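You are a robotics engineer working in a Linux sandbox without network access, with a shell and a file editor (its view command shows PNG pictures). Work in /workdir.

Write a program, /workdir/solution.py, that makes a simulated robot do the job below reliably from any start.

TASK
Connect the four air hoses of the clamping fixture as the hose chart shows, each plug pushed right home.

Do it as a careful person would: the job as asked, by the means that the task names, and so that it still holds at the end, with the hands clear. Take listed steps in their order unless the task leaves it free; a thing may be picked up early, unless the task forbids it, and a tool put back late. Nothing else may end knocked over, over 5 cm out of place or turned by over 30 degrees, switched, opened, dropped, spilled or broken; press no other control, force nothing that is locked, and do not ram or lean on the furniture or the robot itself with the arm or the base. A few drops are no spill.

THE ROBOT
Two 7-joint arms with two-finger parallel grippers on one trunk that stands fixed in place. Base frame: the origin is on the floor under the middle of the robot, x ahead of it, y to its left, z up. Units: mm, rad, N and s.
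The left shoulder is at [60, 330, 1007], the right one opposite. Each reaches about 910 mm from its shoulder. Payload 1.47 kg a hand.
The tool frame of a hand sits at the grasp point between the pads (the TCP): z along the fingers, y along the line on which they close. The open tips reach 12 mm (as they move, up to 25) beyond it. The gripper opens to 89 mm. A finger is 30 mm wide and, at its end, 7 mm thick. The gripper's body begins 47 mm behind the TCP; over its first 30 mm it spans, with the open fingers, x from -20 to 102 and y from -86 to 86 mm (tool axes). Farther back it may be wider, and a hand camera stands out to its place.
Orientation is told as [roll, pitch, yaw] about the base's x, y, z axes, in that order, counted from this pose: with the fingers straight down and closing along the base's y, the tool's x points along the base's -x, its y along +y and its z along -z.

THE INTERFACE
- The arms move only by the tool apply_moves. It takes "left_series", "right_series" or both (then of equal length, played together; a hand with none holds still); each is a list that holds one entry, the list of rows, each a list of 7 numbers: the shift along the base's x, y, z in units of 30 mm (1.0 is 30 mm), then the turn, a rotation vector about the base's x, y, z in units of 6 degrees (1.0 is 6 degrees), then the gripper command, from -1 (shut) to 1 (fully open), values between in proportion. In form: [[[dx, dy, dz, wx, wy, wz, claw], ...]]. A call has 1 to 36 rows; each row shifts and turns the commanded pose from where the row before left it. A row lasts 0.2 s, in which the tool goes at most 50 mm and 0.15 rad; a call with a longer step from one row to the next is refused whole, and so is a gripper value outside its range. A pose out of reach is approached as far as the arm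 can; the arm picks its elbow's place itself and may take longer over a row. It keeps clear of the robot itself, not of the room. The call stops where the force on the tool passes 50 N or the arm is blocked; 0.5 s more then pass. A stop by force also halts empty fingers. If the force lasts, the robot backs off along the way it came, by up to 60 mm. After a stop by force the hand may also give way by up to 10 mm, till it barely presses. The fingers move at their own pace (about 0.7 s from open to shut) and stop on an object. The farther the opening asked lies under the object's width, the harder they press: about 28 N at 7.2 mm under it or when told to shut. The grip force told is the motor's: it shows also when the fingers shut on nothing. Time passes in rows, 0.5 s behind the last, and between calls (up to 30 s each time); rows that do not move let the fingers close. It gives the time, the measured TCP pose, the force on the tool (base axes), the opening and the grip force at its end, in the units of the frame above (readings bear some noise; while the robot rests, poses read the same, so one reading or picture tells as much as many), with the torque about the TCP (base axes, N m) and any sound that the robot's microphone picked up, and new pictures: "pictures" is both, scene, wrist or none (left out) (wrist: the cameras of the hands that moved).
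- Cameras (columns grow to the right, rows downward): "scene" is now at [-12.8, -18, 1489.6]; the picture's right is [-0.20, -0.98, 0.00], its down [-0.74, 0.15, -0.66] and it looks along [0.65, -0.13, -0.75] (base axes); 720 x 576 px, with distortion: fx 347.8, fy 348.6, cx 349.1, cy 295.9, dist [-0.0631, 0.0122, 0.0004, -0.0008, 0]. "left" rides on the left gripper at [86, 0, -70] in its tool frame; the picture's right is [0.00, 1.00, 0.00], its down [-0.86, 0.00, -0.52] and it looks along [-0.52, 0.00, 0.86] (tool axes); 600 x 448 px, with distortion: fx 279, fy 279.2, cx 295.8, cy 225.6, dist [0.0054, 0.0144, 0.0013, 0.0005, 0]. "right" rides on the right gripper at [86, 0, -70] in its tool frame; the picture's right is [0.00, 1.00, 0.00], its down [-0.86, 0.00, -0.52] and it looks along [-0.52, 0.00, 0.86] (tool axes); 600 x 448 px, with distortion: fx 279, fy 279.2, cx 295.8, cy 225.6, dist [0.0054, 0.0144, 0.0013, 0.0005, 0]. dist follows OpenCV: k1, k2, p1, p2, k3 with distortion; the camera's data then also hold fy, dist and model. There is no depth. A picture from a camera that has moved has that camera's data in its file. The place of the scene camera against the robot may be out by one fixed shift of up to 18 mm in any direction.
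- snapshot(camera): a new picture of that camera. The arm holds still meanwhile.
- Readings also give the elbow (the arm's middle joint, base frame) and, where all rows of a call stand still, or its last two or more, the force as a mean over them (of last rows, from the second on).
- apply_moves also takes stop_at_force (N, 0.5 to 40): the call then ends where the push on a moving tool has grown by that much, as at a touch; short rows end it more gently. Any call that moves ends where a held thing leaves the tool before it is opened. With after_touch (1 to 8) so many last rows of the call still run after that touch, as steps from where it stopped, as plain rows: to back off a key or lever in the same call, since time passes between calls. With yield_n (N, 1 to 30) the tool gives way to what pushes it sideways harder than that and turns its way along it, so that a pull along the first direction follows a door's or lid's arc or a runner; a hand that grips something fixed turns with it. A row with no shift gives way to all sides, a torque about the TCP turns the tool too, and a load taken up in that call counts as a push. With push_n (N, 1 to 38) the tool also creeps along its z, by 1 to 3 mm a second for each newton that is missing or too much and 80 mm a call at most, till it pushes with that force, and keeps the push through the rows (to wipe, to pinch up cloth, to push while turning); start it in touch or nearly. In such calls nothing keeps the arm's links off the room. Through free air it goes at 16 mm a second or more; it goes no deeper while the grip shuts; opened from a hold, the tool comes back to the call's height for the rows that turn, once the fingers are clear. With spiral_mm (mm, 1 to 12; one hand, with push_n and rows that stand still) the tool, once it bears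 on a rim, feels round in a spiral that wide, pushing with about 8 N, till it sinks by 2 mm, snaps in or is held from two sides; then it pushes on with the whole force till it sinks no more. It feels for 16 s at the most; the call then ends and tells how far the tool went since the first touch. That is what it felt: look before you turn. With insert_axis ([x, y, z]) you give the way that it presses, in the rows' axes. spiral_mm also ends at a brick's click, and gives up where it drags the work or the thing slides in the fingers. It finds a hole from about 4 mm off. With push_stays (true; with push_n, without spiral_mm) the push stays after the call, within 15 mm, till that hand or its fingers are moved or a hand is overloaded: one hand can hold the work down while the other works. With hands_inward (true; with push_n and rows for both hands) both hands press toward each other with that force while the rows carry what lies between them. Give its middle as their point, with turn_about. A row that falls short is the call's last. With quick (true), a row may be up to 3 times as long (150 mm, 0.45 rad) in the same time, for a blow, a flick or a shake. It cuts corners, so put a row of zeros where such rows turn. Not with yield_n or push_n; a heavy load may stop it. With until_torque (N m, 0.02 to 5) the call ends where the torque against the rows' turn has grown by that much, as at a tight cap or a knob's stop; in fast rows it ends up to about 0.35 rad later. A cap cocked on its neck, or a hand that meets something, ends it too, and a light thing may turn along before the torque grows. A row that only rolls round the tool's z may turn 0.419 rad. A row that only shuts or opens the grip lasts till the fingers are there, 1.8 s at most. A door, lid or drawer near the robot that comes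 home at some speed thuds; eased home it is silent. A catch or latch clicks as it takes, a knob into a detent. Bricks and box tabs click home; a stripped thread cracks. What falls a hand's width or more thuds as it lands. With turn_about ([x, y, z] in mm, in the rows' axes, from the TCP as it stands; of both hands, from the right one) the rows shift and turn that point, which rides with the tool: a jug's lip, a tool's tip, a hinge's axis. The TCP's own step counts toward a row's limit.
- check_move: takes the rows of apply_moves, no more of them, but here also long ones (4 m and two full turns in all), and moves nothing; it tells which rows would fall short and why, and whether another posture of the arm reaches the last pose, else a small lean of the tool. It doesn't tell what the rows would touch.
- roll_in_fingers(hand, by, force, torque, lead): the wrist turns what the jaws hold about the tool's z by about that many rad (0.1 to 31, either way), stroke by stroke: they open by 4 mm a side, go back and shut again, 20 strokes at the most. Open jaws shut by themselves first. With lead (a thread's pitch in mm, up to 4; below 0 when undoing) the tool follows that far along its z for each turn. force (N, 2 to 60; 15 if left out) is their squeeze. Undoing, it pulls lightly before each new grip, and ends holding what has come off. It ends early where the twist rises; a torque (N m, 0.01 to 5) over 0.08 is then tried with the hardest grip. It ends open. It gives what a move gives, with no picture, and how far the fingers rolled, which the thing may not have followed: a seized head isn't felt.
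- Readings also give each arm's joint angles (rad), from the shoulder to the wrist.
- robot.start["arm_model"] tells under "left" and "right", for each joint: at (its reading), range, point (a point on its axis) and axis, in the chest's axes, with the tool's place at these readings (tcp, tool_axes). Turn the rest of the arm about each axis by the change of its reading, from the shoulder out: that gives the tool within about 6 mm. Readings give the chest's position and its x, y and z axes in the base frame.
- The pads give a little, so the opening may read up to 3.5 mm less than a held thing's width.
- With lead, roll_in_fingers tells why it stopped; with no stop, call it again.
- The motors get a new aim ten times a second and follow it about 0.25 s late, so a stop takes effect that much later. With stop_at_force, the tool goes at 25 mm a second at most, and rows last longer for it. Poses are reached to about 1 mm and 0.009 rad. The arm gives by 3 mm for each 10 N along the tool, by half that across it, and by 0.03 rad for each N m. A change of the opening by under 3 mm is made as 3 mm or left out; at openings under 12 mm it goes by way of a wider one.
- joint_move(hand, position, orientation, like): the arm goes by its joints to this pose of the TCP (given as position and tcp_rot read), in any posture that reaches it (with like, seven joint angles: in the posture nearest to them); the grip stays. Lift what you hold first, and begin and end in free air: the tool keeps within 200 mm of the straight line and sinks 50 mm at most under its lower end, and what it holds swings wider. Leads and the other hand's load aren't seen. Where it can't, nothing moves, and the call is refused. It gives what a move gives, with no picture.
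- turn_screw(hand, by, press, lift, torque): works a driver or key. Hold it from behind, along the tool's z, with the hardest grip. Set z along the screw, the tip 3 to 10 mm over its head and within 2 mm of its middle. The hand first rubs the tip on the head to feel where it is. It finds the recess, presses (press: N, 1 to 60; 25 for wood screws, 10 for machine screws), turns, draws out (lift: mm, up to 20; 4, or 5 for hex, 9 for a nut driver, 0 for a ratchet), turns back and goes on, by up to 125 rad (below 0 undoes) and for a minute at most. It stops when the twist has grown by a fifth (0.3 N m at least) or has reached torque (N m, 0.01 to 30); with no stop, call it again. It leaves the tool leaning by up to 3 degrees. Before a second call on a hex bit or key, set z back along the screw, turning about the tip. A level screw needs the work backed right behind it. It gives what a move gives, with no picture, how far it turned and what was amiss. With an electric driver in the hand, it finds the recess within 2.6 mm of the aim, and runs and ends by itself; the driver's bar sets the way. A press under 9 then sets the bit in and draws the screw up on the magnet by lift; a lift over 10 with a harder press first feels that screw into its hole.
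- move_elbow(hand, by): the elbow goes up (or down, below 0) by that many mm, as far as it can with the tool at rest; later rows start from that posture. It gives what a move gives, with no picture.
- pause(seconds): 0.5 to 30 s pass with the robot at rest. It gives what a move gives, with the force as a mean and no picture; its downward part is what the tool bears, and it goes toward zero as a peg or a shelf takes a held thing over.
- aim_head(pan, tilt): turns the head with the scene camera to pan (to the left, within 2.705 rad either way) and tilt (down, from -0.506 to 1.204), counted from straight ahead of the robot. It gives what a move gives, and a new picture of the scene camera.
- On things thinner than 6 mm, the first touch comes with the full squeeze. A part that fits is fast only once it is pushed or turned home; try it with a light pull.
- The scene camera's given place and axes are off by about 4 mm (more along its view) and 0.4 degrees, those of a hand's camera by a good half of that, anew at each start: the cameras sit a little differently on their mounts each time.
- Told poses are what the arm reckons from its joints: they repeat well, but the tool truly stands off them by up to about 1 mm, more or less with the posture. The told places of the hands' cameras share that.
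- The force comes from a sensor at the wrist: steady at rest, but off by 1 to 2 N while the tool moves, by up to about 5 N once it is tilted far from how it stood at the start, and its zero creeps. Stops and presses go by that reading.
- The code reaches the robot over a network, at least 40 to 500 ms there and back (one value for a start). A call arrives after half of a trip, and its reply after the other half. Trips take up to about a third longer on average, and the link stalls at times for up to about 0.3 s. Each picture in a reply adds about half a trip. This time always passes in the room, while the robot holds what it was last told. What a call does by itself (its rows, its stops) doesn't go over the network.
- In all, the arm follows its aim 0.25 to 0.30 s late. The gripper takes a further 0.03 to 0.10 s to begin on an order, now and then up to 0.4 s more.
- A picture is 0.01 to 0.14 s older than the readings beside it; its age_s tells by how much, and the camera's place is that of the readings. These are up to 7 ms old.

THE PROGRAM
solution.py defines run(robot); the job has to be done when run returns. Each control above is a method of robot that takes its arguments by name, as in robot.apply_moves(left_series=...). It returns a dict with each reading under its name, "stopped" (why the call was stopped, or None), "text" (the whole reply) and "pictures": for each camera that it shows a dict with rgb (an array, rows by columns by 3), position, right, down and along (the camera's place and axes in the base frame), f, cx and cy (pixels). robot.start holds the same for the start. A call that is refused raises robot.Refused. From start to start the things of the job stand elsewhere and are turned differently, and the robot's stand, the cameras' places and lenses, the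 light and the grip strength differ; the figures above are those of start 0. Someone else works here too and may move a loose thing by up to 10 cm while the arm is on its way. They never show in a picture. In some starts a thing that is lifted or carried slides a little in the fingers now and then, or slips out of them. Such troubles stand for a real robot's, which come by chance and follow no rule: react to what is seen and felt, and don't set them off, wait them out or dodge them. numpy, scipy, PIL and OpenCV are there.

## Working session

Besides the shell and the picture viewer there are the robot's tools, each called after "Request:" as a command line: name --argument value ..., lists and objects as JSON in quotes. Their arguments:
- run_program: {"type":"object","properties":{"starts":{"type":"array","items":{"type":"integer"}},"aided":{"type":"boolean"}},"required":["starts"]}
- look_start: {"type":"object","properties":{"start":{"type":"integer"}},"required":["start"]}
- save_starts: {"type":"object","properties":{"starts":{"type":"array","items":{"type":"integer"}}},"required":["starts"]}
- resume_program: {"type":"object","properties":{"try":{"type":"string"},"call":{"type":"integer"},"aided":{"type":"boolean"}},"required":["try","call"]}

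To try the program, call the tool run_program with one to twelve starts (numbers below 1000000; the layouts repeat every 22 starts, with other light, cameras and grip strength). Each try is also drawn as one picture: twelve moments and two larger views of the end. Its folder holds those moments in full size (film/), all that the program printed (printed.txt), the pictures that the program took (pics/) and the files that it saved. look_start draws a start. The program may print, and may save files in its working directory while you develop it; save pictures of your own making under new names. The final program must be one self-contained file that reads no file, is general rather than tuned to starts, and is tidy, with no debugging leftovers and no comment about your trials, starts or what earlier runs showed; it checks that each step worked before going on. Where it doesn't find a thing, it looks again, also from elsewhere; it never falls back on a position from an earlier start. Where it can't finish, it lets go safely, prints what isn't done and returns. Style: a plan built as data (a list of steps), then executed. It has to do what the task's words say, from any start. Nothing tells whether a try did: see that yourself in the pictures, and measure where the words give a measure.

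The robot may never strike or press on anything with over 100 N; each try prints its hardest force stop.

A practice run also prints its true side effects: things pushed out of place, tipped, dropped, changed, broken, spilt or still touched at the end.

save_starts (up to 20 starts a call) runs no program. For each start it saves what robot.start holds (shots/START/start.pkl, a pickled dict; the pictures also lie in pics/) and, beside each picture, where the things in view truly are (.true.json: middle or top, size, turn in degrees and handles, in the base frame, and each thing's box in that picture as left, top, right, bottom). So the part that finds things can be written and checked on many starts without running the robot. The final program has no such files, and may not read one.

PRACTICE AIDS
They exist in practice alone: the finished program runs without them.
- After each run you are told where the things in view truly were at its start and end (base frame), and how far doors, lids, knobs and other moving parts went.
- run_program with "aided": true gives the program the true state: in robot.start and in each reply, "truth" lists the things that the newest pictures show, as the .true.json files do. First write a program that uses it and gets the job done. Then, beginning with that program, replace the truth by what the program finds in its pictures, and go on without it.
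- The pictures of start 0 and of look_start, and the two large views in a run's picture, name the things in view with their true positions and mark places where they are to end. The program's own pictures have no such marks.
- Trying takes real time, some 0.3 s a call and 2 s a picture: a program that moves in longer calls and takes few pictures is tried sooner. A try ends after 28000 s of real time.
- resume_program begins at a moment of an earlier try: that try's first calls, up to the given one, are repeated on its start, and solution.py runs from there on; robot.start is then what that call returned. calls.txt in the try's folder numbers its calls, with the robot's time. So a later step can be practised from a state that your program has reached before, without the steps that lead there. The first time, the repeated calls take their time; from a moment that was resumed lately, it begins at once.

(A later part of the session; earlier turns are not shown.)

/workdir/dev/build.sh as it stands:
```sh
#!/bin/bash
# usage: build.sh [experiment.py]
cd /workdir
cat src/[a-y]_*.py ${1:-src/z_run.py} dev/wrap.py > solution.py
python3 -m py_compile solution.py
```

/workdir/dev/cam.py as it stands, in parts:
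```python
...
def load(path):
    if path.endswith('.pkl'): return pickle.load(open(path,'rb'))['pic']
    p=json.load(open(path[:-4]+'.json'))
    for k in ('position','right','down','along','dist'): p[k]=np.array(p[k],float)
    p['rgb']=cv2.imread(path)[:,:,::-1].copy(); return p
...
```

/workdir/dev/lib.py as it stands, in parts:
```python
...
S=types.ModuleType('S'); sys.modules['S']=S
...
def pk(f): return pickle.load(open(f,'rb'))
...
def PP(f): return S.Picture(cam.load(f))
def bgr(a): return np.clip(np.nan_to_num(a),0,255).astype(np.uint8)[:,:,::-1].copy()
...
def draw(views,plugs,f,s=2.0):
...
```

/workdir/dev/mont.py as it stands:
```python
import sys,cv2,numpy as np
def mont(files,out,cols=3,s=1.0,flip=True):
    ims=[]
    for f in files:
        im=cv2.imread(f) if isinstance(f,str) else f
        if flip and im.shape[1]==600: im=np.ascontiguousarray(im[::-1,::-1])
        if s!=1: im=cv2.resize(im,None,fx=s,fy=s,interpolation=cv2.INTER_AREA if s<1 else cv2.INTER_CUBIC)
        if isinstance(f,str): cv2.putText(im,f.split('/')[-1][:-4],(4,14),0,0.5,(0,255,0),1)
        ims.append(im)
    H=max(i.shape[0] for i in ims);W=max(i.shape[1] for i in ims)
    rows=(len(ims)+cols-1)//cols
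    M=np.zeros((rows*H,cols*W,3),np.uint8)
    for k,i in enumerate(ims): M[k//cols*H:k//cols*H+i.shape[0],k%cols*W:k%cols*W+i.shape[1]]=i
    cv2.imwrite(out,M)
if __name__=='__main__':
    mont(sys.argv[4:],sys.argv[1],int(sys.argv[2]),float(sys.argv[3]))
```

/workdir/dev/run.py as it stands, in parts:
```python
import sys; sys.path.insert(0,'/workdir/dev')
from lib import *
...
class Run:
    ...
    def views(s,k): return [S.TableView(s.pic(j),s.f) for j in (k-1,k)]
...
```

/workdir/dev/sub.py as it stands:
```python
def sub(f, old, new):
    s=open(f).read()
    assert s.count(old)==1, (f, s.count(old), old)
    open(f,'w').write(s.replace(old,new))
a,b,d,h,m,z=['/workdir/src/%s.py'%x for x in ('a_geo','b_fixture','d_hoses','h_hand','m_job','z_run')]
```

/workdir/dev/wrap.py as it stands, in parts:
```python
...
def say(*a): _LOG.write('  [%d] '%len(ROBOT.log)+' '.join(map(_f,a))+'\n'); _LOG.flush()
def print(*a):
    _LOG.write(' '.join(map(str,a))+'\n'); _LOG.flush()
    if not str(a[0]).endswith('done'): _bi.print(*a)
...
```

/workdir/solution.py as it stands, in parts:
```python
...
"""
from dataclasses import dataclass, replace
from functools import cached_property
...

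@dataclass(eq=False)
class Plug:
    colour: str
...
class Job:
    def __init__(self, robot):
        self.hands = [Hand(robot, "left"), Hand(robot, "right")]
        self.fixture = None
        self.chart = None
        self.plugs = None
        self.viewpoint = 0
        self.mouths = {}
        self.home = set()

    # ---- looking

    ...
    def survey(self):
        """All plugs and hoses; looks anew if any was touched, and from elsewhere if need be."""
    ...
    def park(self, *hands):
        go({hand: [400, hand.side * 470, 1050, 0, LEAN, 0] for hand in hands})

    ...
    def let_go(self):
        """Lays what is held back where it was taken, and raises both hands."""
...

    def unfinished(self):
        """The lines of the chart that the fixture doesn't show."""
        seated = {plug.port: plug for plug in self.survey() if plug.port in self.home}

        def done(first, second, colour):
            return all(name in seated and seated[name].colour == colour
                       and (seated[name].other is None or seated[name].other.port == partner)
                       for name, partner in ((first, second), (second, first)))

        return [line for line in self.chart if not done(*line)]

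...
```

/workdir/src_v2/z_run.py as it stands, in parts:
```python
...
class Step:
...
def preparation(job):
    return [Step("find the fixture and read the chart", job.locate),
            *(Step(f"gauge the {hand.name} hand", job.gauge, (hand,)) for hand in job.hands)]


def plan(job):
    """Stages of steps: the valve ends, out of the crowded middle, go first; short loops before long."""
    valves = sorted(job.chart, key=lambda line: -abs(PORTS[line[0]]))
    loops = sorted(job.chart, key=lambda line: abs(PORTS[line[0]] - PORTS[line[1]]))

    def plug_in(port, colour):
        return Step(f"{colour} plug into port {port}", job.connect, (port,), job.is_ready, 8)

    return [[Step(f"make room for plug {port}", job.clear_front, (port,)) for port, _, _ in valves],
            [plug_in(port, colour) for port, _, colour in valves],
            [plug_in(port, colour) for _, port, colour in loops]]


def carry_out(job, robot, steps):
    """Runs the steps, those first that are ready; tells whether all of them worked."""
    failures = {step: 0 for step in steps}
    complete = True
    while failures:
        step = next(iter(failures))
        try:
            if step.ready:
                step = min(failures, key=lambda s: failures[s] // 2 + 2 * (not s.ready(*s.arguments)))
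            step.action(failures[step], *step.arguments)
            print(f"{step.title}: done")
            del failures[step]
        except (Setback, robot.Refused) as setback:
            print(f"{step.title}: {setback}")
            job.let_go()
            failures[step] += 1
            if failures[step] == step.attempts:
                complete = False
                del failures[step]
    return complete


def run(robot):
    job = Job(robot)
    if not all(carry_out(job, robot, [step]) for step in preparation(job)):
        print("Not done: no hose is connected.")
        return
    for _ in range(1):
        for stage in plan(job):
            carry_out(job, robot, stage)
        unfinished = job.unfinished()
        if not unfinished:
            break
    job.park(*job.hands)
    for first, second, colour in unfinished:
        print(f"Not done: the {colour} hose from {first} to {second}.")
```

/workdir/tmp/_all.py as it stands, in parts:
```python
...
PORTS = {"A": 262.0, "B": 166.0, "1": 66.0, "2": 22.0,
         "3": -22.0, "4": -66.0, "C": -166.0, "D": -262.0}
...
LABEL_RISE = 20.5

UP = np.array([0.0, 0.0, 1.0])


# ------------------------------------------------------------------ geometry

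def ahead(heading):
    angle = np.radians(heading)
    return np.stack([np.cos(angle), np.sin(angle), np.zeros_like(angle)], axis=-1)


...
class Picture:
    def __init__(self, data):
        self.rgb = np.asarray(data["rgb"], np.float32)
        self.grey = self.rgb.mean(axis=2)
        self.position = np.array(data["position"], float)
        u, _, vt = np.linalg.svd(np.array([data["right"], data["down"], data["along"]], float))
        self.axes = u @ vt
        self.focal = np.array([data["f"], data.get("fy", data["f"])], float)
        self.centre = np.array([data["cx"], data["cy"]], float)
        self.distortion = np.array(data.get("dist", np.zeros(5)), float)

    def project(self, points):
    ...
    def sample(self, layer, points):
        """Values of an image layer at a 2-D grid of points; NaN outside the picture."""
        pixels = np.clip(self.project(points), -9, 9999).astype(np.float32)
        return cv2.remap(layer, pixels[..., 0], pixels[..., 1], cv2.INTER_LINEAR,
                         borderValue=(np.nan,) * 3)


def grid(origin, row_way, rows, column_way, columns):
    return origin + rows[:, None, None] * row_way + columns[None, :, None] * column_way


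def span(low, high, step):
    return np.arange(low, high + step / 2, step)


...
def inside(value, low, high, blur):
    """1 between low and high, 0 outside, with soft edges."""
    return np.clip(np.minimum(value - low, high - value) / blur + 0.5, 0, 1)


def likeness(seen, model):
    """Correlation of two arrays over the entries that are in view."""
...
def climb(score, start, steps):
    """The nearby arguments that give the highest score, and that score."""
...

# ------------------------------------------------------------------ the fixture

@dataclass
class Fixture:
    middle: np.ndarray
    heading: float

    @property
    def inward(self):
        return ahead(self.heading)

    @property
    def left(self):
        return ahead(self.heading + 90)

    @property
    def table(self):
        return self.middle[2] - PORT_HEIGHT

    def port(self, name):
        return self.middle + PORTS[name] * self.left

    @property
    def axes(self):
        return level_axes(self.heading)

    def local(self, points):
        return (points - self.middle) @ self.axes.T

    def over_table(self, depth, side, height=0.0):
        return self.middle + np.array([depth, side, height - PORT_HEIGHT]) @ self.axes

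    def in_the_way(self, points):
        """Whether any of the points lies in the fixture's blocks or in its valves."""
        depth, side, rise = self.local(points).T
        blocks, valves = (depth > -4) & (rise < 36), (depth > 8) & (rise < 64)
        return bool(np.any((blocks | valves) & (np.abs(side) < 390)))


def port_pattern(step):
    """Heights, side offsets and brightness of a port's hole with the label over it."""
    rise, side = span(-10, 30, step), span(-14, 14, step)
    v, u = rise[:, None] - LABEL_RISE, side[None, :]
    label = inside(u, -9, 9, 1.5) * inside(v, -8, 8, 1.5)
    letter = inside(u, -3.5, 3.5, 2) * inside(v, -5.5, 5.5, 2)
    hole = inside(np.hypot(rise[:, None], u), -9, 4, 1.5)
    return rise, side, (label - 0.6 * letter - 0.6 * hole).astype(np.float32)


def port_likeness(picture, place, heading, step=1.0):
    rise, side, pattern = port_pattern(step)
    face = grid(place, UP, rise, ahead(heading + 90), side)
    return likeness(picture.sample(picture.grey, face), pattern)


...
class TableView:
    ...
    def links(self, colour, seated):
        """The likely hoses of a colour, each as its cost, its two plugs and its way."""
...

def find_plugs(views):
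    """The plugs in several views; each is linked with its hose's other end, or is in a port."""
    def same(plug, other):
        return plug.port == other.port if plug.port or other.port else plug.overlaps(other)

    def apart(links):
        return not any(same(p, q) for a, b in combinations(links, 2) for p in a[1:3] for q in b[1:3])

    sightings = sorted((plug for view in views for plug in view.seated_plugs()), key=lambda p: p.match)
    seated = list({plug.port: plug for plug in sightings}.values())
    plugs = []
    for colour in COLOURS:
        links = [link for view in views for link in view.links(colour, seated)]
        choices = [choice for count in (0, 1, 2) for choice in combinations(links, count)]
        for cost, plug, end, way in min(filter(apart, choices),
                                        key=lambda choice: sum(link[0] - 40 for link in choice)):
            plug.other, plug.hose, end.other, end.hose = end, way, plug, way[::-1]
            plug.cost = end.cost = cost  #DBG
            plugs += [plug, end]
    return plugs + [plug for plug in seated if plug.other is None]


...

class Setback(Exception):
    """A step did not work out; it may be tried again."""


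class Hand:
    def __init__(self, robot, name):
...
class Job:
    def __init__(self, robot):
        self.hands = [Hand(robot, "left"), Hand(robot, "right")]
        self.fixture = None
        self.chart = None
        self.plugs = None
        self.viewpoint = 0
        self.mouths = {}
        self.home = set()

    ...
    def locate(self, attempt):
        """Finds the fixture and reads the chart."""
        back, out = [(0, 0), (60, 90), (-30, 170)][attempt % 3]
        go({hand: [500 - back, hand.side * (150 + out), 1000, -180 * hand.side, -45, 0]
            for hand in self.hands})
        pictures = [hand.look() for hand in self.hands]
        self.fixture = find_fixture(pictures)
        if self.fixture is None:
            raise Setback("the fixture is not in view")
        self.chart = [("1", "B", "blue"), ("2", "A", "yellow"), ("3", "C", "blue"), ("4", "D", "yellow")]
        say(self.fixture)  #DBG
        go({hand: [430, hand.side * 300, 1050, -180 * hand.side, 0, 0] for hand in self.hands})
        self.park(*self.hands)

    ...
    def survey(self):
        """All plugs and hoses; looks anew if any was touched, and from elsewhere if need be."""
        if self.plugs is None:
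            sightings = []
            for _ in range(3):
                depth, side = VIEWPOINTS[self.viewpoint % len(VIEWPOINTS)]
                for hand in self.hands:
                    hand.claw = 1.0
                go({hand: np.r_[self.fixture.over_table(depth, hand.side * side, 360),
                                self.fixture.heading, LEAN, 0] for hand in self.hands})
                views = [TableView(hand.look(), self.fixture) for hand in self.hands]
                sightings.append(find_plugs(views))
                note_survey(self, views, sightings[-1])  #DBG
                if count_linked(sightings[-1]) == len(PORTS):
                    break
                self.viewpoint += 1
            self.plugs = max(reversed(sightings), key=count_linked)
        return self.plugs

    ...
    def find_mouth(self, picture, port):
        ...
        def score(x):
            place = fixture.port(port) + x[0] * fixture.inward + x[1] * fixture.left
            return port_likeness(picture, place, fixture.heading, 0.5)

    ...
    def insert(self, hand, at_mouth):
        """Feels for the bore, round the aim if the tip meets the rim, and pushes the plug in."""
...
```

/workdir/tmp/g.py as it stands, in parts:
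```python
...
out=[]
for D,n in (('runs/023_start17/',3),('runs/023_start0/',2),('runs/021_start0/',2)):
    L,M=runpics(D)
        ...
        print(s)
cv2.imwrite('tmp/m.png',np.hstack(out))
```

```bash
cd /workdir && cat > tmp/t.py <<'EOF'
import sys; sys.path.insert(0,'/workdir/dev')
from run import *
R=Run('runs/023_start0')
ims=[]
for k in (308,344):
    V=R.views(k); P=S.find_plugs(V); ims.append(draw(V,P,R.f,1.0)[40:,100:800])
    seated=[p for p in P if p.port]
    for v in V:
        for c,p,e,w in v.links('yellow',seated): print(k,V.index(v),'%.1f'%c,p.port or R.f.local(p.centre)[:2].round(),e.port or R.f.local(e.centre)[:2].round(),(len(w)-1)*6)
cv2.imwrite('tmp/m.png',np.hstack(ims))
EOF
python3 tmp/t.py
```

```text
308 0 7.0 2 [-167.  324.] 420
308 0 7.4 2 [-230.  324.] 420
308 0 21.1 2 [-192.  170.] 258
308 0 7.3 [-167.  324.] 2 420
308 0 6.7 [-167.  324.] [-163. -104.] 396
308 0 20.4 [-167.  324.] [-167.  -83.] 414
308 0 7.2 [-230.  324.] 2 420
308 0 7.0 [-230.  324.] [-163. -104.] 396
308 0 21.1 [-230.  324.] [-167.  -83.] 414
308 0 6.5 [-163. -104.] [-167.  324.] 396
308 0 6.7 [-163. -104.] [-230.  324.] 396
308 0 21.5 [-192.  170.] 2 258
308 1 27.3 2 [-192.  136.] 216
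308 1 27.3 [-192.  136.] 2 216
344 0 7.2 2 [-166.  324.] 414
344 0 7.3 2 [-233.  324.] 420
344 0 21.6 2 [-192.  172.] 264
344 0 29.3 2 [-190.  132.] 270
344 0 7.4 [-166.  324.] 2 414
344 0 6.7 [-166.  324.] [-168. -105.] 396
344 0 7.5 [-233.  324.] 2 420
344 0 6.7 [-233.  324.] [-168. -105.] 396
344 0 6.6 [-168. -105.] [-166.  324.] 396
344 0 7.2 [-168. -105.] [-233.  324.] 396
344 0 21.9 [-192.  172.] 2 258
344 1 26.6 2 [-191.  136.] 216
344 1 26.6 [-191.  136.] 2 216
```

View /workdir/tmp/m.png

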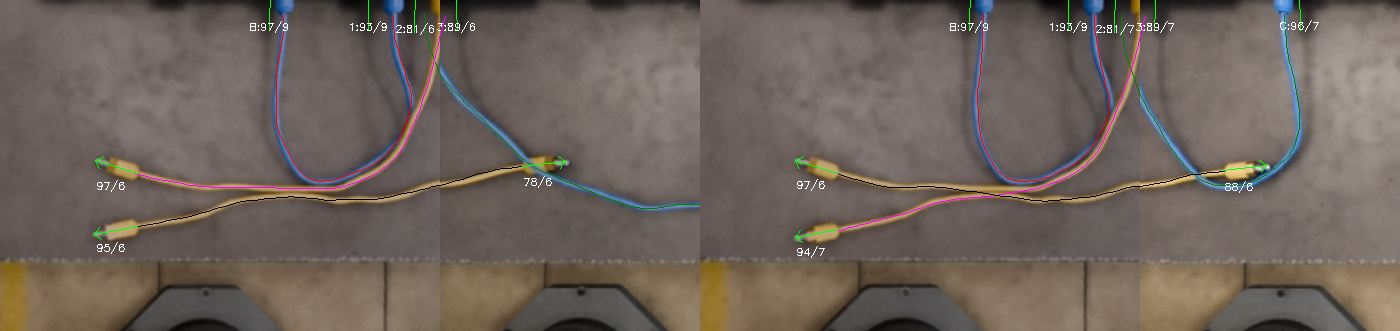

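```bash
cd /workdir && python3 - <<'EOF'
exec(open('/workdir/dev/sub.py').read())
sub(d,'''def find_plugs(views):
    """The plugs in several views; each is linked with its hose's other end, or is in a port."""
''','''def find_plugs(views, earlier):
    """The plugs in several views; each is linked with its hose's other end, or is in a port.

    Where two hoses touch and either pairing would fit, that of the earlier look is kept.
    """
''')
sub(d,'''    def apart(links):''','''    def worth(link):
        cost, plug, end, _ = link
        return 40 - cost + 3 * any(p.other and same(p, plug) and same(p.other, end) for p in earlier)

    def apart(links):''')
sub(d,'''        for cost, plug, end, way in min(filter(apart, choices),
                                        key=lambda choice: sum(link[0] - 40 for link in choice)):
''','''        for cost, plug, end, way in max(filter(apart, choices), key=lambda c: sum(map(worth, c))):
''')
s=open(m).read()
s=s.replace('''        self.plugs = None
        self.viewpoint''','''        self.plugs = []
        self.touched = True
        self.viewpoint''')
s=s.replace('if self.plugs is None:','if self.touched:').replace('self.plugs = None','self.touched = True')
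s=s.replace('find_plugs(views)','find_plugs(views, self.plugs)')
s=s.replace('''            self.plugs = max(reversed(sightings), key=count_linked)
''','''            self.plugs, self.touched = max(reversed(sightings), key=count_linked), False
''')
open(m,'w').write(s)
EOF
cat > tmp/t.py <<'EOF'
import sys; sys.path.insert(0,'/workdir/dev')
from run import *
import json
for k in range(22):
    for t in json.load(open('shots/%d/pics/000_scene.true.json'%k)) if True else []:
        if isinstance(t,dict) and 'chart' in t['name']: print(k,t['centre'],t.get('size'),t.get('turn'),t.get('tilt'))
a,b=PP('runs/023_start17/pics/002_left.png'),PP('runs/023_start17/pics/003_right.png')
cv2.imwrite('tmp/m.png',np.hstack([cv2.resize(bgr(a.rgb[130:300,230:480]),None,fx=3,fy=3,interpolation=cv2.INTER_CUBIC),cv2.resize(bgr(b.rgb[130:300,70:320]),None,fx=3,fy=3,interpolation=cv2.INTER_CUBIC)]))
EOF
python3 tmp/t.py 2>&1 | head -30; ls shots/0 shots/0/pics; head -c 600 shots/0/pics/000_scene.true.json
```

```text
shots/0:
pics
start.pkl

shots/0/pics:
000_left.json
000_left.png
000_left.true.json
000_right.json
000_right.png
000_right.true.json
000_scene.json
000_scene.png
000_scene.true.json
{"time_s": 0.0, "things": [{"name": "blue air hose", "centre": [601.0, -53.0, 743.0], "corners": [[595.0, 147.0, 748.0], [606.0, -253.0, 748.0], [606.0, -253.0, 748.0], [595.0, 147.0, 748.0]], "top_z": 748.0, "box": [244, 294, 386, 320]}, {"name": "blue hose plug", "centre": [595.0, 167.0, 748.0], "size": [16.0, 16.0, 44.0], "yaw": -178.0, "tilt": 90, "foot_top_z": [740.0, 756.0], "box": [227, 318, 244, 325]}, {"name": "blue hose plug", "centre": [607.0, -273.0, 748.0], "size": [16.0, 16.0, 44.0], "yaw": 1.0, "tilt": 90, "foot_top_z": [740.0, 756.0], "box": [385, 290, 401, 298]}, {"name": "yel
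```

View /workdir/tmp/m.png

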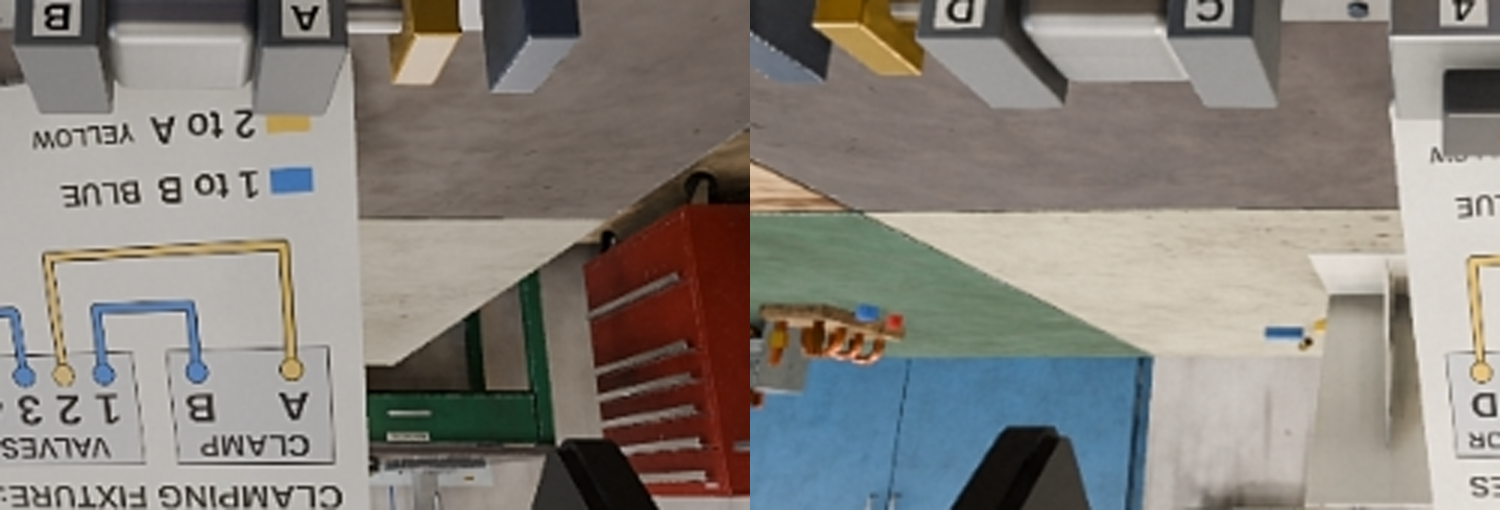

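```bash
cd /workdir && cat > tmp/t.py <<'EOF'
import sys; sys.path.insert(0,'/workdir/dev')
from run import *
import json
from scipy import optimize
FX=pk('tmp/fx.pkl')
for k in range(22):
    for t in json.load(open('shots/%d/pics/000_scene.true.json'%k))['things']:
        if 'chart' in t['name']: print(k,t['centre'],t.get('size'),t.get('yaw'),t.get('tilt'),FX[k] if not isinstance(FX,dict) or k in FX else '')
a,b=PP('runs/023_start17/pics/002_left.png'),PP('runs/023_start17/pics/003_right.png')
A=[(355,253),(395,252),(436,251),(453,251),(471,250),(488,250),(524,249),(559,248),(358,305),(462,303)]
B=[(926,258),(972,257),(1017,256),(1036,255),(1055,255),(1074,254),(1114,253),(1153,252),(922,312),(1037,307)]
P=[]
for u,v in zip(A,B):
    u=np.array([599.5-(u[0]+.5)/1.3,447.5-(u[1]+.5)/1.3]); v=np.array([599.5-(v[0]-780+.5)/1.3,447.5-(v[1]+.5)/1.3])
    r=optimize.least_squares(lambda p:np.r_[a.project(p)-u,b.project(p)-v],[950,0,900]); P.append(r.x); print(r.x,r.fun)
P=np.array(P); mid=(P[0]+P[7])/2; ax=P[0]-P[7]; ax/=np.linalg.norm(ax); print(mid,ax,(P-mid)@ax)
print(a.position,b.position)
EOF
python3 tmp/t.py 2>&1 | head -40
```

```text
[917.82 208.27 907.54] [ 0.01 -1.57 -0.01  1.56]
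[931.27 149.55 907.11] [ 0.01 -1.58 -0.01  1.57]
[941.06  86.83 907.27] [ 0.01 -1.6  -0.01  1.6 ]
[946.48  59.99 907.27] [ 0.01 -1.23 -0.    1.23]
[949.26  31.68 907.66] [ 0.01 -1.63 -0.01  1.63]
[955.11   3.89 907.61] [ 0.01 -1.25 -0.    1.25]
[967.57 -56.66 907.43] [ 0.01 -1.28 -0.    1.28]
[ 981.15 -118.31  907.13] [ 0.01 -1.3  -0.    1.3 ]
[881.99 201.84 837.66] [ 0.01 -2.16 -0.    2.14]
[905.12  50.06 836.02] [ 0.01 -1.2  -0.    1.2 ]
[949.48  44.98 907.33] [-0.19  0.98  0.  ] [ 166.33  106.13   42.69   15.31  -13.01  -41.41 -103.22 -166.33  166.75   13.34]
[389.2 148.7 989.3] [ 389.1 -150.6  988.1]
```

```bash
cd /workdir && python3 - <<'EOF'
exec(open('/workdir/dev/sub.py').read())
s=open(b).read()
head=s[:s.index('def port_pattern')]
open(b,'w').write(head.replace('the fixture\n','the fixture and its chart\n',1)+'''@dataclass
class Marks:
    """Eight like marks on an upright face, spaced as the ports are."""
    scale: float
    layer: Callable
    pattern: Callable
    rises: tuple

    def places(self, pose):
        return pose[:3] + self.scale * np.outer(list(PORTS.values()), ahead(pose[3] + 90))

    def model(self, step):
        rise, side = span(*self.rises, step), span(-14, 14, step)
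        return rise, side, self.pattern(side[None, :], rise[:, None]).astype(np.float32)

    def match(self, picture, place, heading, step=1.0):
        rise, side, model = self.model(step)
        face = grid(place, UP, rise, ahead(heading + 90), side)
        return likeness(picture.sample(self.layer(picture), face), model)

    def sweep(self, pictures, depths, heights):
        """Sweeps upright planes through the room for the row's middle and heading."""
        sides, (rise, side, model) = span(-700, 700, 2), self.model(2.0)
        votes = []
        for depth in depths:
            plane = grid(depth * ahead(0), UP, heights, ahead(90), sides)
            views = [np.nan_to_num(p.sample(self.layer(p), plane)) for p in pictures]
            matches = [cv2.matchTemplate(view, model, cv2.TM_CCOEFF_NORMED) for view in views]
            votes.append(sum(ndimage.maximum_filter(np.clip(m, 0, 1) ** 2, 3) for m in matches))
        votes, best = np.array(votes), []
        for heading in span(-18, 18, 1):
            offsets = self.places(np.r_[0, 0, 0, heading])[:, :2] / [depths[1] - depths[0], 2]
            total = sum(np.roll(votes, (-i, -j), (0, 2)) for i, j in np.rint(offsets).astype(int))
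            i, k, j = np.unravel_index(total.argmax(), total.shape)
            best.append((total[i, k, j], depths[i], sides[j] - side[0], heights[k] - rise[0], heading))
        return max(best)[1:]

    def fit(self, picture, guess):
        """The row's pose as one picture shows it, and which of the marks are seen there."""
        def matches(pose):
            return np.array([self.match(picture, place, pose[3]) for place in self.places(pose)])

        pose, _ = climb(lambda pose: matches(pose).sum(), guess, [3, 3, 3, 0.7])
        return pose, matches(pose) > 0.5


def port_pattern(side, rise):
    """A port's dark hole, with the white label over it."""
    label = inside(side, -9, 9, 1.5) * inside(rise - LABEL_RISE, -8, 8, 1.5)
    letter = inside(side, -3.5, 3.5, 2) * inside(rise - LABEL_RISE, -5.5, 5.5, 2)
    return label - 0.6 * letter - 0.6 * inside(np.hypot(side, rise), -9, 4, 1.5)


def dot_pattern(side, rise):
    """A coloured dot of the chart, with the line that runs down from it."""
    return np.maximum(inside(np.hypot(side, rise), -9, 6, 3), inside(side, -2.5, 2.5, 3) * (rise < 0))


PORT_MARKS = Marks(1.0, lambda picture: picture.grey, port_pattern, (-10, 30))
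CHART_DOTS = Marks(0.635, lambda picture: picture.colourful, dot_pattern, (-12, 16))


def find_fixture(pictures):
    """The fixture's place; each picture may be shifted by its camera's error."""
    guess = PORT_MARKS.sweep(pictures, span(520, 900, 4), span(700, 900, 2))
    fits = [PORT_MARKS.fit(picture, guess) for picture in pictures]
    widths = [np.ptp(np.array(list(PORTS.values()))[seen]) if seen.sum() >= 4 else 0 for _, seen in fits]
    if max(widths) < 400:
        raise Setback("the fixture is not in view")
    pose = np.average([pose for pose, _ in fits], axis=0, weights=np.square(widths))
    return Fixture(pose[:3], pose[3])


def chart_lines(picture, pose, lean):
    """How clearly a sheet that leans so shows its faintest line, and its lines."""
    down = -np.cos(np.radians(lean)) * UP - np.sin(np.radians(lean)) * ahead(pose[3])
    sheet = grid(pose[:3], down, span(0, 120, 1), ahead(pose[3] + 90), span(-180, 180, 1))
    tint = np.nan_to_num(picture.sample(picture.tint, sheet))
    tint -= np.median(tint)
    inks = {"yellow": ndimage.maximum_filter(tint, 4), "blue": ndimage.maximum_filter(-tint, 4)}
    column = {name: 180 + round(CHART_DOTS.scale * side) for name, side in PORTS.items()}

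    def joined(first, second):
        a, b = sorted((column[first], column[second]))
        return max((np.percentile(np.r_[ink[:row, a], ink[row, a:b], ink[:row, b]], 8), colour)
                   for colour, ink in inks.items() for row in range(14, 120, 2))

    lines = {pair: joined(*pair) for pair in product("1234", "ABCD")}
    pairs = max((list(zip("1234", ends)) for ends in permutations("ABCD")),
                key=lambda pairs: min(lines[pair][0] for pair in pairs))
    others = max(clarity for pair, (clarity, _) in lines.items() if pair not in pairs)
    return min(lines[pair][0] for pair in pairs) - others, [(*pair, lines[pair][1]) for pair in pairs]


def read_chart(pictures, fixture):
    """The hoses that the chart shows, each as its valve port, its cylinder port and its colour."""
    depth, _, height = fixture.middle
    guess = CHART_DOTS.sweep(pictures, depth + span(120, 450, 6), height + span(60, 200, 2))
    fits = [(picture, *CHART_DOTS.fit(picture, guess)) for picture in pictures]
    say("chart", guess, [(pose, seen.sum(), max(chart_lines(picture, pose, lean)[0] for lean in span(0, 40, 5))) for picture, pose, seen in fits])  #DBG
    clarity, lines = max((chart_lines(picture, pose, lean) for picture, pose, seen in fits if seen.all()
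                          for lean in span(0, 40, 5)), default=(0, None))
    if clarity < 0.05:
        raise Setback("the chart can't be read")
    return lines
''')
sub(a,'''        self.grey = self.rgb.mean(axis=2)
''','''        self.grey = self.rgb.mean(axis=2)
        red, blue = self.rgb[..., 0], self.rgb[..., 2]
        self.tint = (red - blue) / (red + blue + 20)
        self.colourful = np.minimum(np.abs(self.tint), 0.25)
''')
sub(a,'''UP = np.array([0.0, 0.0, 1.0])
''','''UP = np.array([0.0, 0.0, 1.0])


class Setback(Exception):
    """A step did not work out; it may be tried again."""
''')
sub(h,'''class Setback(Exception):
    """A step did not work out; it may be tried again."""


''','')
sub(m,'port_likeness(picture, place, fixture.heading, 0.5)','PORT_MARKS.match(picture, place, fixture.heading, 0.5)')
sub(m,'''        if self.fixture is None:
            raise Setback("the fixture is not in view")
        self.chart = [("1", "B", "blue"), ("2", "A", "yellow"), ("3", "C", "blue"), ("4", "D", "yellow")]
        say(self.fixture)  #DBG
''','''        self.chart = read_chart(pictures, self.fixture)
        say(self.fixture, self.chart)  #DBG
''')
sub(m,'-180 * hand.side, -45, 0]','-180 * hand.side, -48, 0]')
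EOF
cat > tmp/t.py <<'EOF'
import sys; sys.path.insert(0,'/workdir/dev')
from run import *
S.say=print
for D in ('019_start0','019_start12','019_start17','020_start0','021_start0','023_start0','023_start17'):
    fs=sorted(x for x in glob.glob('runs/'+D+'/pics/*.png') if not os.path.basename(x).startswith('000'))[:2]
    if len(fs)<2: continue
    P=[PP(f) for f in fs]; t=time.time()
    try:
        f=S.find_fixture(P); t1=time.time(); print(D,f,S.read_chart(P,f),t1-t,time.time()-t1)
    except S.Setback as e: print(D,e)
EOF
python3 tmp/t.py 2>&1 | head -40
```

```text
chart (np.float64(921.8203875805633), np.float64(10.0), np.float64(906.6388811248166), np.float64(-5.0)) [(array([928.04,   8.46, 906.2 ,  -3.1 ]), np.int64(6), np.float32(-0.17204764)), (array([926.81,  10.59, 906.28,  -4.73]), np.int64(6), np.float32(-0.0020516636))]
019_start0 the chart can't be read
chart (np.float64(951.0335285258126), np.float64(-70.0), np.float64(909.8193675728783), np.float64(8.0)) [(array([947.46, -70.93, 913.74,   9.24]), np.int64(4), np.float32(-0.0101831)), (array([968.92, -67.24, 906.19,   0.03]), np.int64(7), np.float32(0.026618049))]
019_start12 the chart can't be read
chart (np.float64(945.0974952175399), np.float64(46.0), np.float64(909.329462323999), np.float64(11.0)) [(array([949.99,  45.51, 911.73,  10.27]), np.int64(7), np.float32(0.07723509)), (array([946.88,  47.07, 906.5 ,  11.03]), np.int64(6), np.float32(-0.0023356378))]
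019_start17 the chart can't be read
chart (np.float64(922.0930028437631), np.float64(8.0), np.float64(906.6907754958705), np.float64(-2.0)) [(array([926.86,   7.3 , 907.95,  -3.09]), np.int64(8), np.float32(0.21669309)), (array([926.62,  10.08, 905.67,  -3.17]), np.int64(8), np.float32(0.21912897))]
020_start0 Fixture(middle=array([ 682.09, -123.22,  784.69]), heading=np.float64(0.31388429190557665)) [('1', 'B', 'blue'), ('2', 'A', 'yellow'), ('3', 'C', 'blue'), ('4', 'D', 'yellow')] 2.4648172855377197 3.607585906982422
chart (np.float64(922.085942907052), np.float64(8.0), np.float64(906.7699064917814), np.float64(-2.0)) [(array([926.69,   7.4 , 908.05,  -3.09]), np.int64(8), np.float32(0.2163696)), (array([926.44,  10.16, 905.65,  -3.24]), np.int64(8), np.float32(0.21634787))]
021_start0 Fixture(middle=array([ 682.09, -123.2 ,  784.77]), heading=np.float64(0.3313569342826375)) [('1', 'B', 'blue'), ('2', 'A', 'yellow'), ('3', 'C', 'blue'), ('4', 'D', 'yellow')] 2.8656630516052246 3.529017925262451
chart (np.float64(922.0834123332075), np.float64(8.0), np.float64(906.8144047679287), np.float64(-2.0)) [(array([926.12,   7.16, 907.73,  -2.96]), np.int64(8), np.float32(0.2232457)), (array([926.15,  10.22, 905.72,  -3.31]), np.int64(8), np.float32(0.21939151))]
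023_start0 Fixture(middle=array([ 682.08, -123.08,  784.81]), heading=np.float64(0.3081290155990408)) [('1', 'B', 'blue'), ('2', 'A', 'yellow'), ('3', 'C', 'blue'), ('4', 'D', 'yellow')] 2.781240224838257 3.516993999481201
chart (np.float64(945.1588779556279), np.float64(46.0), np.float64(908.2886767103624), np.float64(13.0)) [(array([947.96,  46.01, 911.41,  11.09]), np.int64(8), np.float32(0.1714008)), (array([950.53,  47.43, 904.96,  11.03]), np.int64(8), np.float32(0.15581343))]
023_start17 Fixture(middle=array([681.16, -72.06, 784.29]), heading=np.float64(-0.05597595994994219)) [('1', 'B', 'blue'), ('2', 'A', 'yellow'), ('3', 'C', 'blue'), ('4', 'D', 'yellow')] 2.793315887451172 3.6728603839874268
```

```bash
cd /workdir && python3 - <<'EOF'
exec(open('/workdir/dev/sub.py').read())
s=open(m).read()
i=s.index('    def unfinished(self):')
open(m,'w').write(s[:i]+'''    def check(self, attempt):
        """Compares the hoses in the ports with the chart."""
        self.touched = True
        seated = {plug.port: plug for plug in self.survey() if plug.port in self.home}

        def done(first, second, colour):
            return all(name in seated and seated[name].colour == colour
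                       and (seated[name].other is None or seated[name].other.port == partner)
                       for name, partner in ((first, second), (second, first)))

        self.connected = [line for line in self.chart if done(*line)]
        if self.connected != self.chart:
            raise Setback(f"{len(self.connected)} of {len(self.chart)} hoses are connected")

    def withdraw(self, attempt):
        self.let_go()
        self.park(*self.hands)
''')
sub(m,'''        self.home = set()
''','''        self.home = set()
        self.connected = []
''')
s=open(z).read()
i=s.index('        except (Setback, robot.Refused) as setback:')
open(z,'w').write(s[:i]+'''        except (Setback, robot.Refused) as setback:
            print(f"{step.title}: {setback}")
            with suppress(Setback, robot.Refused):
                job.let_go()
            failures[step] += 1
            if failures[step] == step.attempts:
                complete = False
                del failures[step]
    return complete


def run(robot):
    job = Job(robot)
    if all(carry_out(job, robot, [step]) for step in preparation(job)):
        for _ in range(ROUNDS):
            for stage in plan(job):
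                carry_out(job, robot, stage)
            if job.connected == job.chart:
                break
    carry_out(job, robot, [Step("take the hands clear", job.withdraw)])
    if job.chart is None:
        print("Not done: no hose is connected.")
    for first, second, colour in job.chart or []:
        if (first, second, colour) not in job.connected:
            print(f"Not done: the {colour} hose from {first} to {second}.")
''')
sub(z,'''            [plug_in(port, colour) for _, port, colour in loops]]''','''            [plug_in(port, colour) for _, port, colour in loops],
            [Step("check the hoses against the chart", job.check, attempts=2)]]''')
sub(z,'''@dataclass(eq=False)
class Step:''','''ROUNDS = 1


@dataclass(eq=False)
class Step:''')
sub(a,'from dataclasses','from contextlib import suppress\nfrom dataclasses')
EOF
dev/build.sh && python3 -m pyflakes solution.py 2>/dev/null | head
```

```text
(no output)
```

Request:
run_program --starts '[23,25,26,28]' --aided true

```text
start 23: the program ran to its end; ended at 26 s after 13 calls; force stops 0; side effects: none; picture: runs/025_start23/film.png
truly, at the start (base frame, mm): blue air hose middle [463.0, 44.0, 743.0]; blue hose plug middle [443.0, 264.0, 748.0], turned 4.0 degrees; blue hose plug middle [490.0, -174.0, 748.0], turned 6.0 degrees; yellow air hose middle [481.0, 194.0, 743.0]; yellow hose plug middle [461.0, 413.0, 748.0], turned 4.0 degrees; yellow hose plug middle [493.0, -26.0, 748.0], turned 3.0 degrees; blue air hose middle [483.0, -278.0, 743.0]; blue hose plug middle [451.0, -60.0, 748.0], turned -171.0 degrees; blue hose plug middle [516.0, -495.0, 748.0], turned 8.0 degrees; yellow air hose middle [549.0, -244.0, 743.0]; yellow hose plug middle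 [546.0, -24.0, 748.0], turned 1.0 degrees; yellow hose plug middle [552.0, -464.0, 748.0], turned -179.0 degrees
truly, at the end (base frame, mm): blue air hose middle [463.0, 44.0, 743.0]; blue hose plug middle [443.0, 264.0, 748.0], turned 4.0 degrees; blue hose plug middle [490.0, -174.0, 748.0], turned 6.0 degrees; yellow air hose middle [481.0, 194.0, 743.0]; yellow hose plug middle [461.0, 413.0, 748.0], turned 4.0 degrees; yellow hose plug middle [493.0, -26.0, 748.0], turned 3.0 degrees; blue air hose middle [483.0, -278.0, 743.0]; blue hose plug middle [451.0, -60.0, 748.0], turned -171.0 degrees; blue hose plug middle [516.0, -495.0, 748.0], turned 8.0 degrees; yellow air hose middle [549.0, -244.0, 743.0]; yellow hose plug middle [546.0, -24.0, 748.0], turned 1.0 degrees; yellow hose plug middle [552.0, -464.0, 748.0], turned -179.0 degrees
find the fixture and read the chart: the fixture is not in view
find the fixture and read the chart: the fixture is not in view
find the fixture and read the chart: the fixture is not in view
find the fixture and read the chart: the fixture is not in view
Not done: no hose is connected.

start 25: the program ran to its end; ended at 875 s after 454 calls; force stops 0; side effects: none; picture: runs/025_start25/film.png
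truly, at the start (base frame, mm): blue air hose middle [544.0, 81.0, 746.0]; blue hose plug middle [566.0, 293.0, 748.0], turned -166.0 degrees; blue hose plug middle [568.0, -120.0, 748.0], turned 23.0 degrees; yellow air hose middle [579.0, 193.0, 745.0]; yellow hose plug middle [597.0, 412.0, 748.0], turned 172.0 degrees; yellow hose plug middle [584.0, -25.0, 748.0], turned 6.0 degrees; blue air hose middle [518.0, -28.0, 745.0]; blue hose plug middle [486.0, 186.0, 748.0], turned 15.0 degrees; blue hose plug middle [519.0, -248.0, 748.0], turned 179.0 degrees; yellow air hose middle [614.0, -55.0, 743.0]; yellow hose plug middle [645.0, 162.0, 748.0], turned -8.0 degrees; yellow hose plug middle [584.0, -273.0, 748.0], turned 173.0 degrees
truly, at the end (base frame, mm): blue air hose middle [595.0, 78.0, 762.0]; blue hose plug middle [531.0, 212.0, 748.0], turned -171.0 degrees; blue hose plug middle [670.0, 95.0, 787.0], turned 96.0 degrees; yellow air hose middle [578.0, 164.0, 763.0]; yellow hose plug middle [674.0, 293.0, 787.0], turned -98.0 degrees; yellow hose plug middle [674.0, 52.0, 787.0], turned 89.0 degrees; blue air hose middle [535.0, -7.0, 758.0]; blue hose plug middle [675.0, 8.0, 787.0], turned -90.0 degrees; blue hose plug middle [464.0, -178.0, 748.0], turned 174.0 degrees; yellow air hose middle [551.0, -3.0, 762.0]; yellow hose plug middle [675.0, -35.0, 787.0], turned -92.0 degrees; yellow hose plug middle [479.0, -149.0, 748.0], turned 178.0 degrees
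make room for plug 4: the plug had to be drawn from the fixture
blue plug into port 1: the plug in port 1 is not home
yellow plug into port 2: the plug had to be laid free
blue plug into port B: the hose offers no hold
blue plug into port B: the hose offers no hold
blue plug into port C: the hose offers no hold
blue plug into port C: the hose offers no hold
yellow plug into port D: the hose offers no hold
yellow plug into port D: the hose offers no hold
blue plug into port B: the hose offers no hold
blue plug into port B: the hose offers no hold
blue plug into port C: the hose offers no hold
blue plug into port C: the hose offers no hold
yellow plug into port D: the hose offers no hold
yellow plug into port D: the hose offers no hold
blue plug into port B: the hose offers no hold
blue plug into port B: the hose offers no hold
blue plug into port C: the hose offers no hold
blue plug into port C: the hose offers no hold
yellow plug into port D: the hose offers no hold
yellow plug into port D: the hose offers no hold
blue plug into port B: the hose offers no hold
blue plug into port B: the hose offers no hold
blue plug into port C: the hose offers no hold
blue plug into port C: the hose offers no hold
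yellow plug into port D: the hose offers no hold
yellow plug into port D: the hose offers no hold
check the hoses against the chart: 1 of 4 hoses are connected
check the hoses against the chart: 1 of 4 hoses are connected
Not done: the blue hose from 1 to B.
Not done: the blue hose from 3 to C.
Not done: the yellow hose from 4 to D.

start 26: the program ran to its end; ended at 1111 s after 538 calls; force stops 0; side effects: none; picture: runs/025_start26/film.png
truly, at the start (base frame, mm): blue air hose middle [621.0, 232.0, 744.0]; blue hose plug middle [635.0, 452.0, 748.0], turned 177.0 degrees; blue hose plug middle [611.0, 13.0, 748.0], turned -2.0 degrees; yellow air hose middle [539.0, 229.0, 745.0]; yellow hose plug middle [519.0, 447.0, 748.0], turned 2.0 degrees; yellow hose plug middle [588.0, 17.0, 748.0], turned -146.0 degrees; blue air hose middle [537.0, 19.0, 743.0]; blue hose plug middle [580.0, 235.0, 748.0], turned 169.0 degrees; blue hose plug middle [497.0, -197.0, 748.0], turned -11.0 degrees; yellow air hose middle [620.0, -83.0, 743.0]; yellow hose plug middle [636.0, 137.0, 748.0], turned -4.0 degrees; yellow hose plug middle [604.0, -302.0, 748.0], turned 177.0 degrees
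truly, at the end (base frame, mm): blue air hose middle [563.0, 183.0, 765.0]; blue hose plug middle [674.0, 245.0, 788.0], turned -99.0 degrees; blue hose plug middle [675.0, 146.0, 787.0], turned 93.0 degrees; yellow air hose middle [574.0, 216.0, 769.0]; yellow hose plug middle [674.0, 342.0, 787.0], turned -96.0 degrees; yellow hose plug middle [675.0, 102.0, 787.0], turned 92.0 degrees; blue air hose middle [565.0, -22.0, 764.0]; blue hose plug middle [675.0, 58.0, 787.0], turned -86.0 degrees; blue hose plug middle [675.0, -85.0, 787.0], turned -87.0 degrees; yellow air hose middle [569.0, -90.0, 765.0]; yellow hose plug middle [675.0, 14.0, 787.0], turned -85.0 degrees; yellow hose plug middle [674.0, -182.0, 788.0], turned -82.0 degrees
make room for plug 4: the plug had to be drawn from the fixture
blue plug into port 1: the plug had to be laid free
blue plug into port 1: the plug had to be laid free
yellow plug into port 2: the plug had to be laid free
yellow plug into port 2: the plug had to be laid free
yellow plug into port 2: the fingers came down on something
yellow plug into port 2: the plug had to be laid free
yellow plug into port 2: the plug had to be laid free
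blue plug into port B: the plug had to be laid free

start 28: the program ran to its end; ended at 29 s after 13 calls; force stops 0; side effects: none; picture: runs/025_start28/film.png
truly, at the start (base frame, mm): blue air hose middle [589.0, 212.0, 743.0]; blue hose plug middle [597.0, 432.0, 748.0], turned 178.0 degrees; blue hose plug middle [582.0, -8.0, 748.0], turned -2.0 degrees; yellow air hose middle [404.0, 68.0, 743.0]; yellow hose plug middle [404.0, 288.0, 748.0], turned 0.0 degrees; yellow hose plug middle [403.0, -152.0, 748.0], turned -179.0 degrees; blue air hose middle [459.0, -211.0, 743.0]; blue hose plug middle [404.0, 2.0, 748.0], turned -165.0 degrees; blue hose plug middle [515.0, -424.0, 748.0], turned 15.0 degrees; yellow air hose middle [502.0, -37.0, 743.0]; yellow hose plug middle [451.0, 177.0, 748.0], turned 13.0 degrees; yellow hose plug middle [551.0, -251.0, 748.0], turned -166.0 degrees
truly, at the end (base frame, mm): blue air hose middle [589.0, 212.0, 743.0]; blue hose plug middle [597.0, 432.0, 748.0], turned 178.0 degrees; blue hose plug middle [582.0, -8.0, 748.0], turned -2.0 degrees; yellow air hose middle [404.0, 68.0, 743.0]; yellow hose plug middle [404.0, 288.0, 748.0], turned 0.0 degrees; yellow hose plug middle [403.0, -152.0, 748.0], turned -179.0 degrees; blue air hose middle [459.0, -211.0, 743.0]; blue hose plug middle [404.0, 2.0, 748.0], turned -165.0 degrees; blue hose plug middle [515.0, -424.0, 748.0], turned 15.0 degrees; yellow air hose middle [502.0, -37.0, 743.0]; yellow hose plug middle [451.0, 177.0, 748.0], turned 13.0 degrees; yellow hose plug middle [551.0, -251.0, 748.0], turned -166.0 degrees
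find the fixture and read the chart: the fixture is not in view
find the fixture and read the chart: the fixture is not in view
find the fixture and read the chart: the fixture is not in view
find the fixture and read the chart: the fixture is not in view
Not done: no hose is connected.
```

```bash
cd /workdir && python3 dev/mont.py tmp/m.png 4 0.65 $(ls runs/025_start23/pics/*.png | grep -v 000_ | head -4) $(ls runs/025_start28/pics/*.png | grep -v 000_ | head -4); cat > tmp/t.py <<'EOF'
import sys; sys.path.insert(0,'/workdir/dev')
from run import *
for D in ('025_start23','025_start28','025_start25'):
    fs=sorted(x for x in glob.glob('runs/'+D+'/pics/*.png') if not os.path.basename(x).startswith('000'))[:2]
    P=[PP(f) for f in fs]
    g=S.PORT_MARKS.sweep(P, S.span(520, 900, 4), S.span(700, 900, 2)); print(D,np.array(g))
    for p in P:
        pose,seen=S.PORT_MARKS.fit(p,g); print(pose,np.array([S.PORT_MARKS.match(p,q,pose[3]) for q in S.PORT_MARKS.places(pose)]))
EOF
python3 tmp/t.py; python3 -c "
import pickle,numpy as np
np.set_printoptions(suppress=True,precision=0)
F=pickle.load(open('/workdir/tmp/fx.pkl','rb'))
for k in (F if isinstance(F,dict) else range(len(F))): print(k,F[k],end='; ')"
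```

```text
025_start23 [636. -20. 784.   0.]
[632.59 -18.3  787.69  -0.13] [0.93 0.87 0.94 0.94 0.95 0.94 0.   0.  ]
[637.93 -19.48 784.48   0.14] [0.   0.   0.94 0.94 0.95 0.94 0.87 0.89]
025_start28 [628.  30. 788.  -1.]
[637.27  27.77 787.58   0.14] [0.9  0.83 0.92 0.89 0.9  0.91 0.   0.  ]
[627.31  30.63 786.13  -0.06] [0.   0.   0.94 0.94 0.94 0.93 0.89 0.88]
025_start25 [688.  32. 784.   0.]
[685.98  30.51 783.83   0.07] [0.91 0.89 0.94 0.93 0.93 0.91 0.9  0.  ]
[687.55  32.69 785.87   0.1 ] [0.   0.   0.94 0.93 0.93 0.92 0.88 0.88]
0 (array([ 682., -122.,  784.]), np.float64(0.39352093341060695)); 1 (array([632., -20., 786.]), np.float64(-0.0071398039782613314)); 2 (array([636.,  78., 783.]), np.float64(-0.10380730900869067)); 3 (array([683.,  31., 784.]), np.float64(-0.01151753918215516)); 4 (array([684.,  79., 782.]), np.float64(0.013583484745065802)); 5 (array([631., -70., 788.]), np.float64(0.10870772005427583)); 6 (array([633.,  28., 782.]), np.float64(0.04745697700542566)); 7 (array([632., -71., 786.]), np.float64(-0.13951893655319866)); 8 (array([684., -18., 786.]), np.float64(-0.21099319633171779)); 9 (array([683.,  76., 785.]), np.float64(0.1543880718324162)); 10 (array([ 635., -120.,  785.]), np.float64(-0.07768858733009548)); 11 (array([682., -71., 785.]), np.float64(0.2161206741717273)); 12 (array([681., -68., 787.]), np.float64(-0.14705479618684977)); 13 (array([683.,  33., 785.]), np.float64(0.07535170892739851)); 14 (array([683., -22., 788.]), np.float64(-0.16507949800244714)); 15 (array([631., -21., 784.]), np.float64(0.02692347726945069)); 16 (array([633., -20., 788.]), np.float64(0.22515795820829992)); 17 (array([682., -73., 786.]), np.float64(0.08135570505632946)); 18 (array([684., -21., 785.]), np.float64(-0.03852450278639855)); 19 (array([683.,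  26., 784.]), np.float64(0.20303998431244732)); 20 (array([682.,  80., 787.]), np.float64(0.14191035915547162)); 21 (array([630.,  30., 789.]), np.float64(-0.11076751078274738)); 
```

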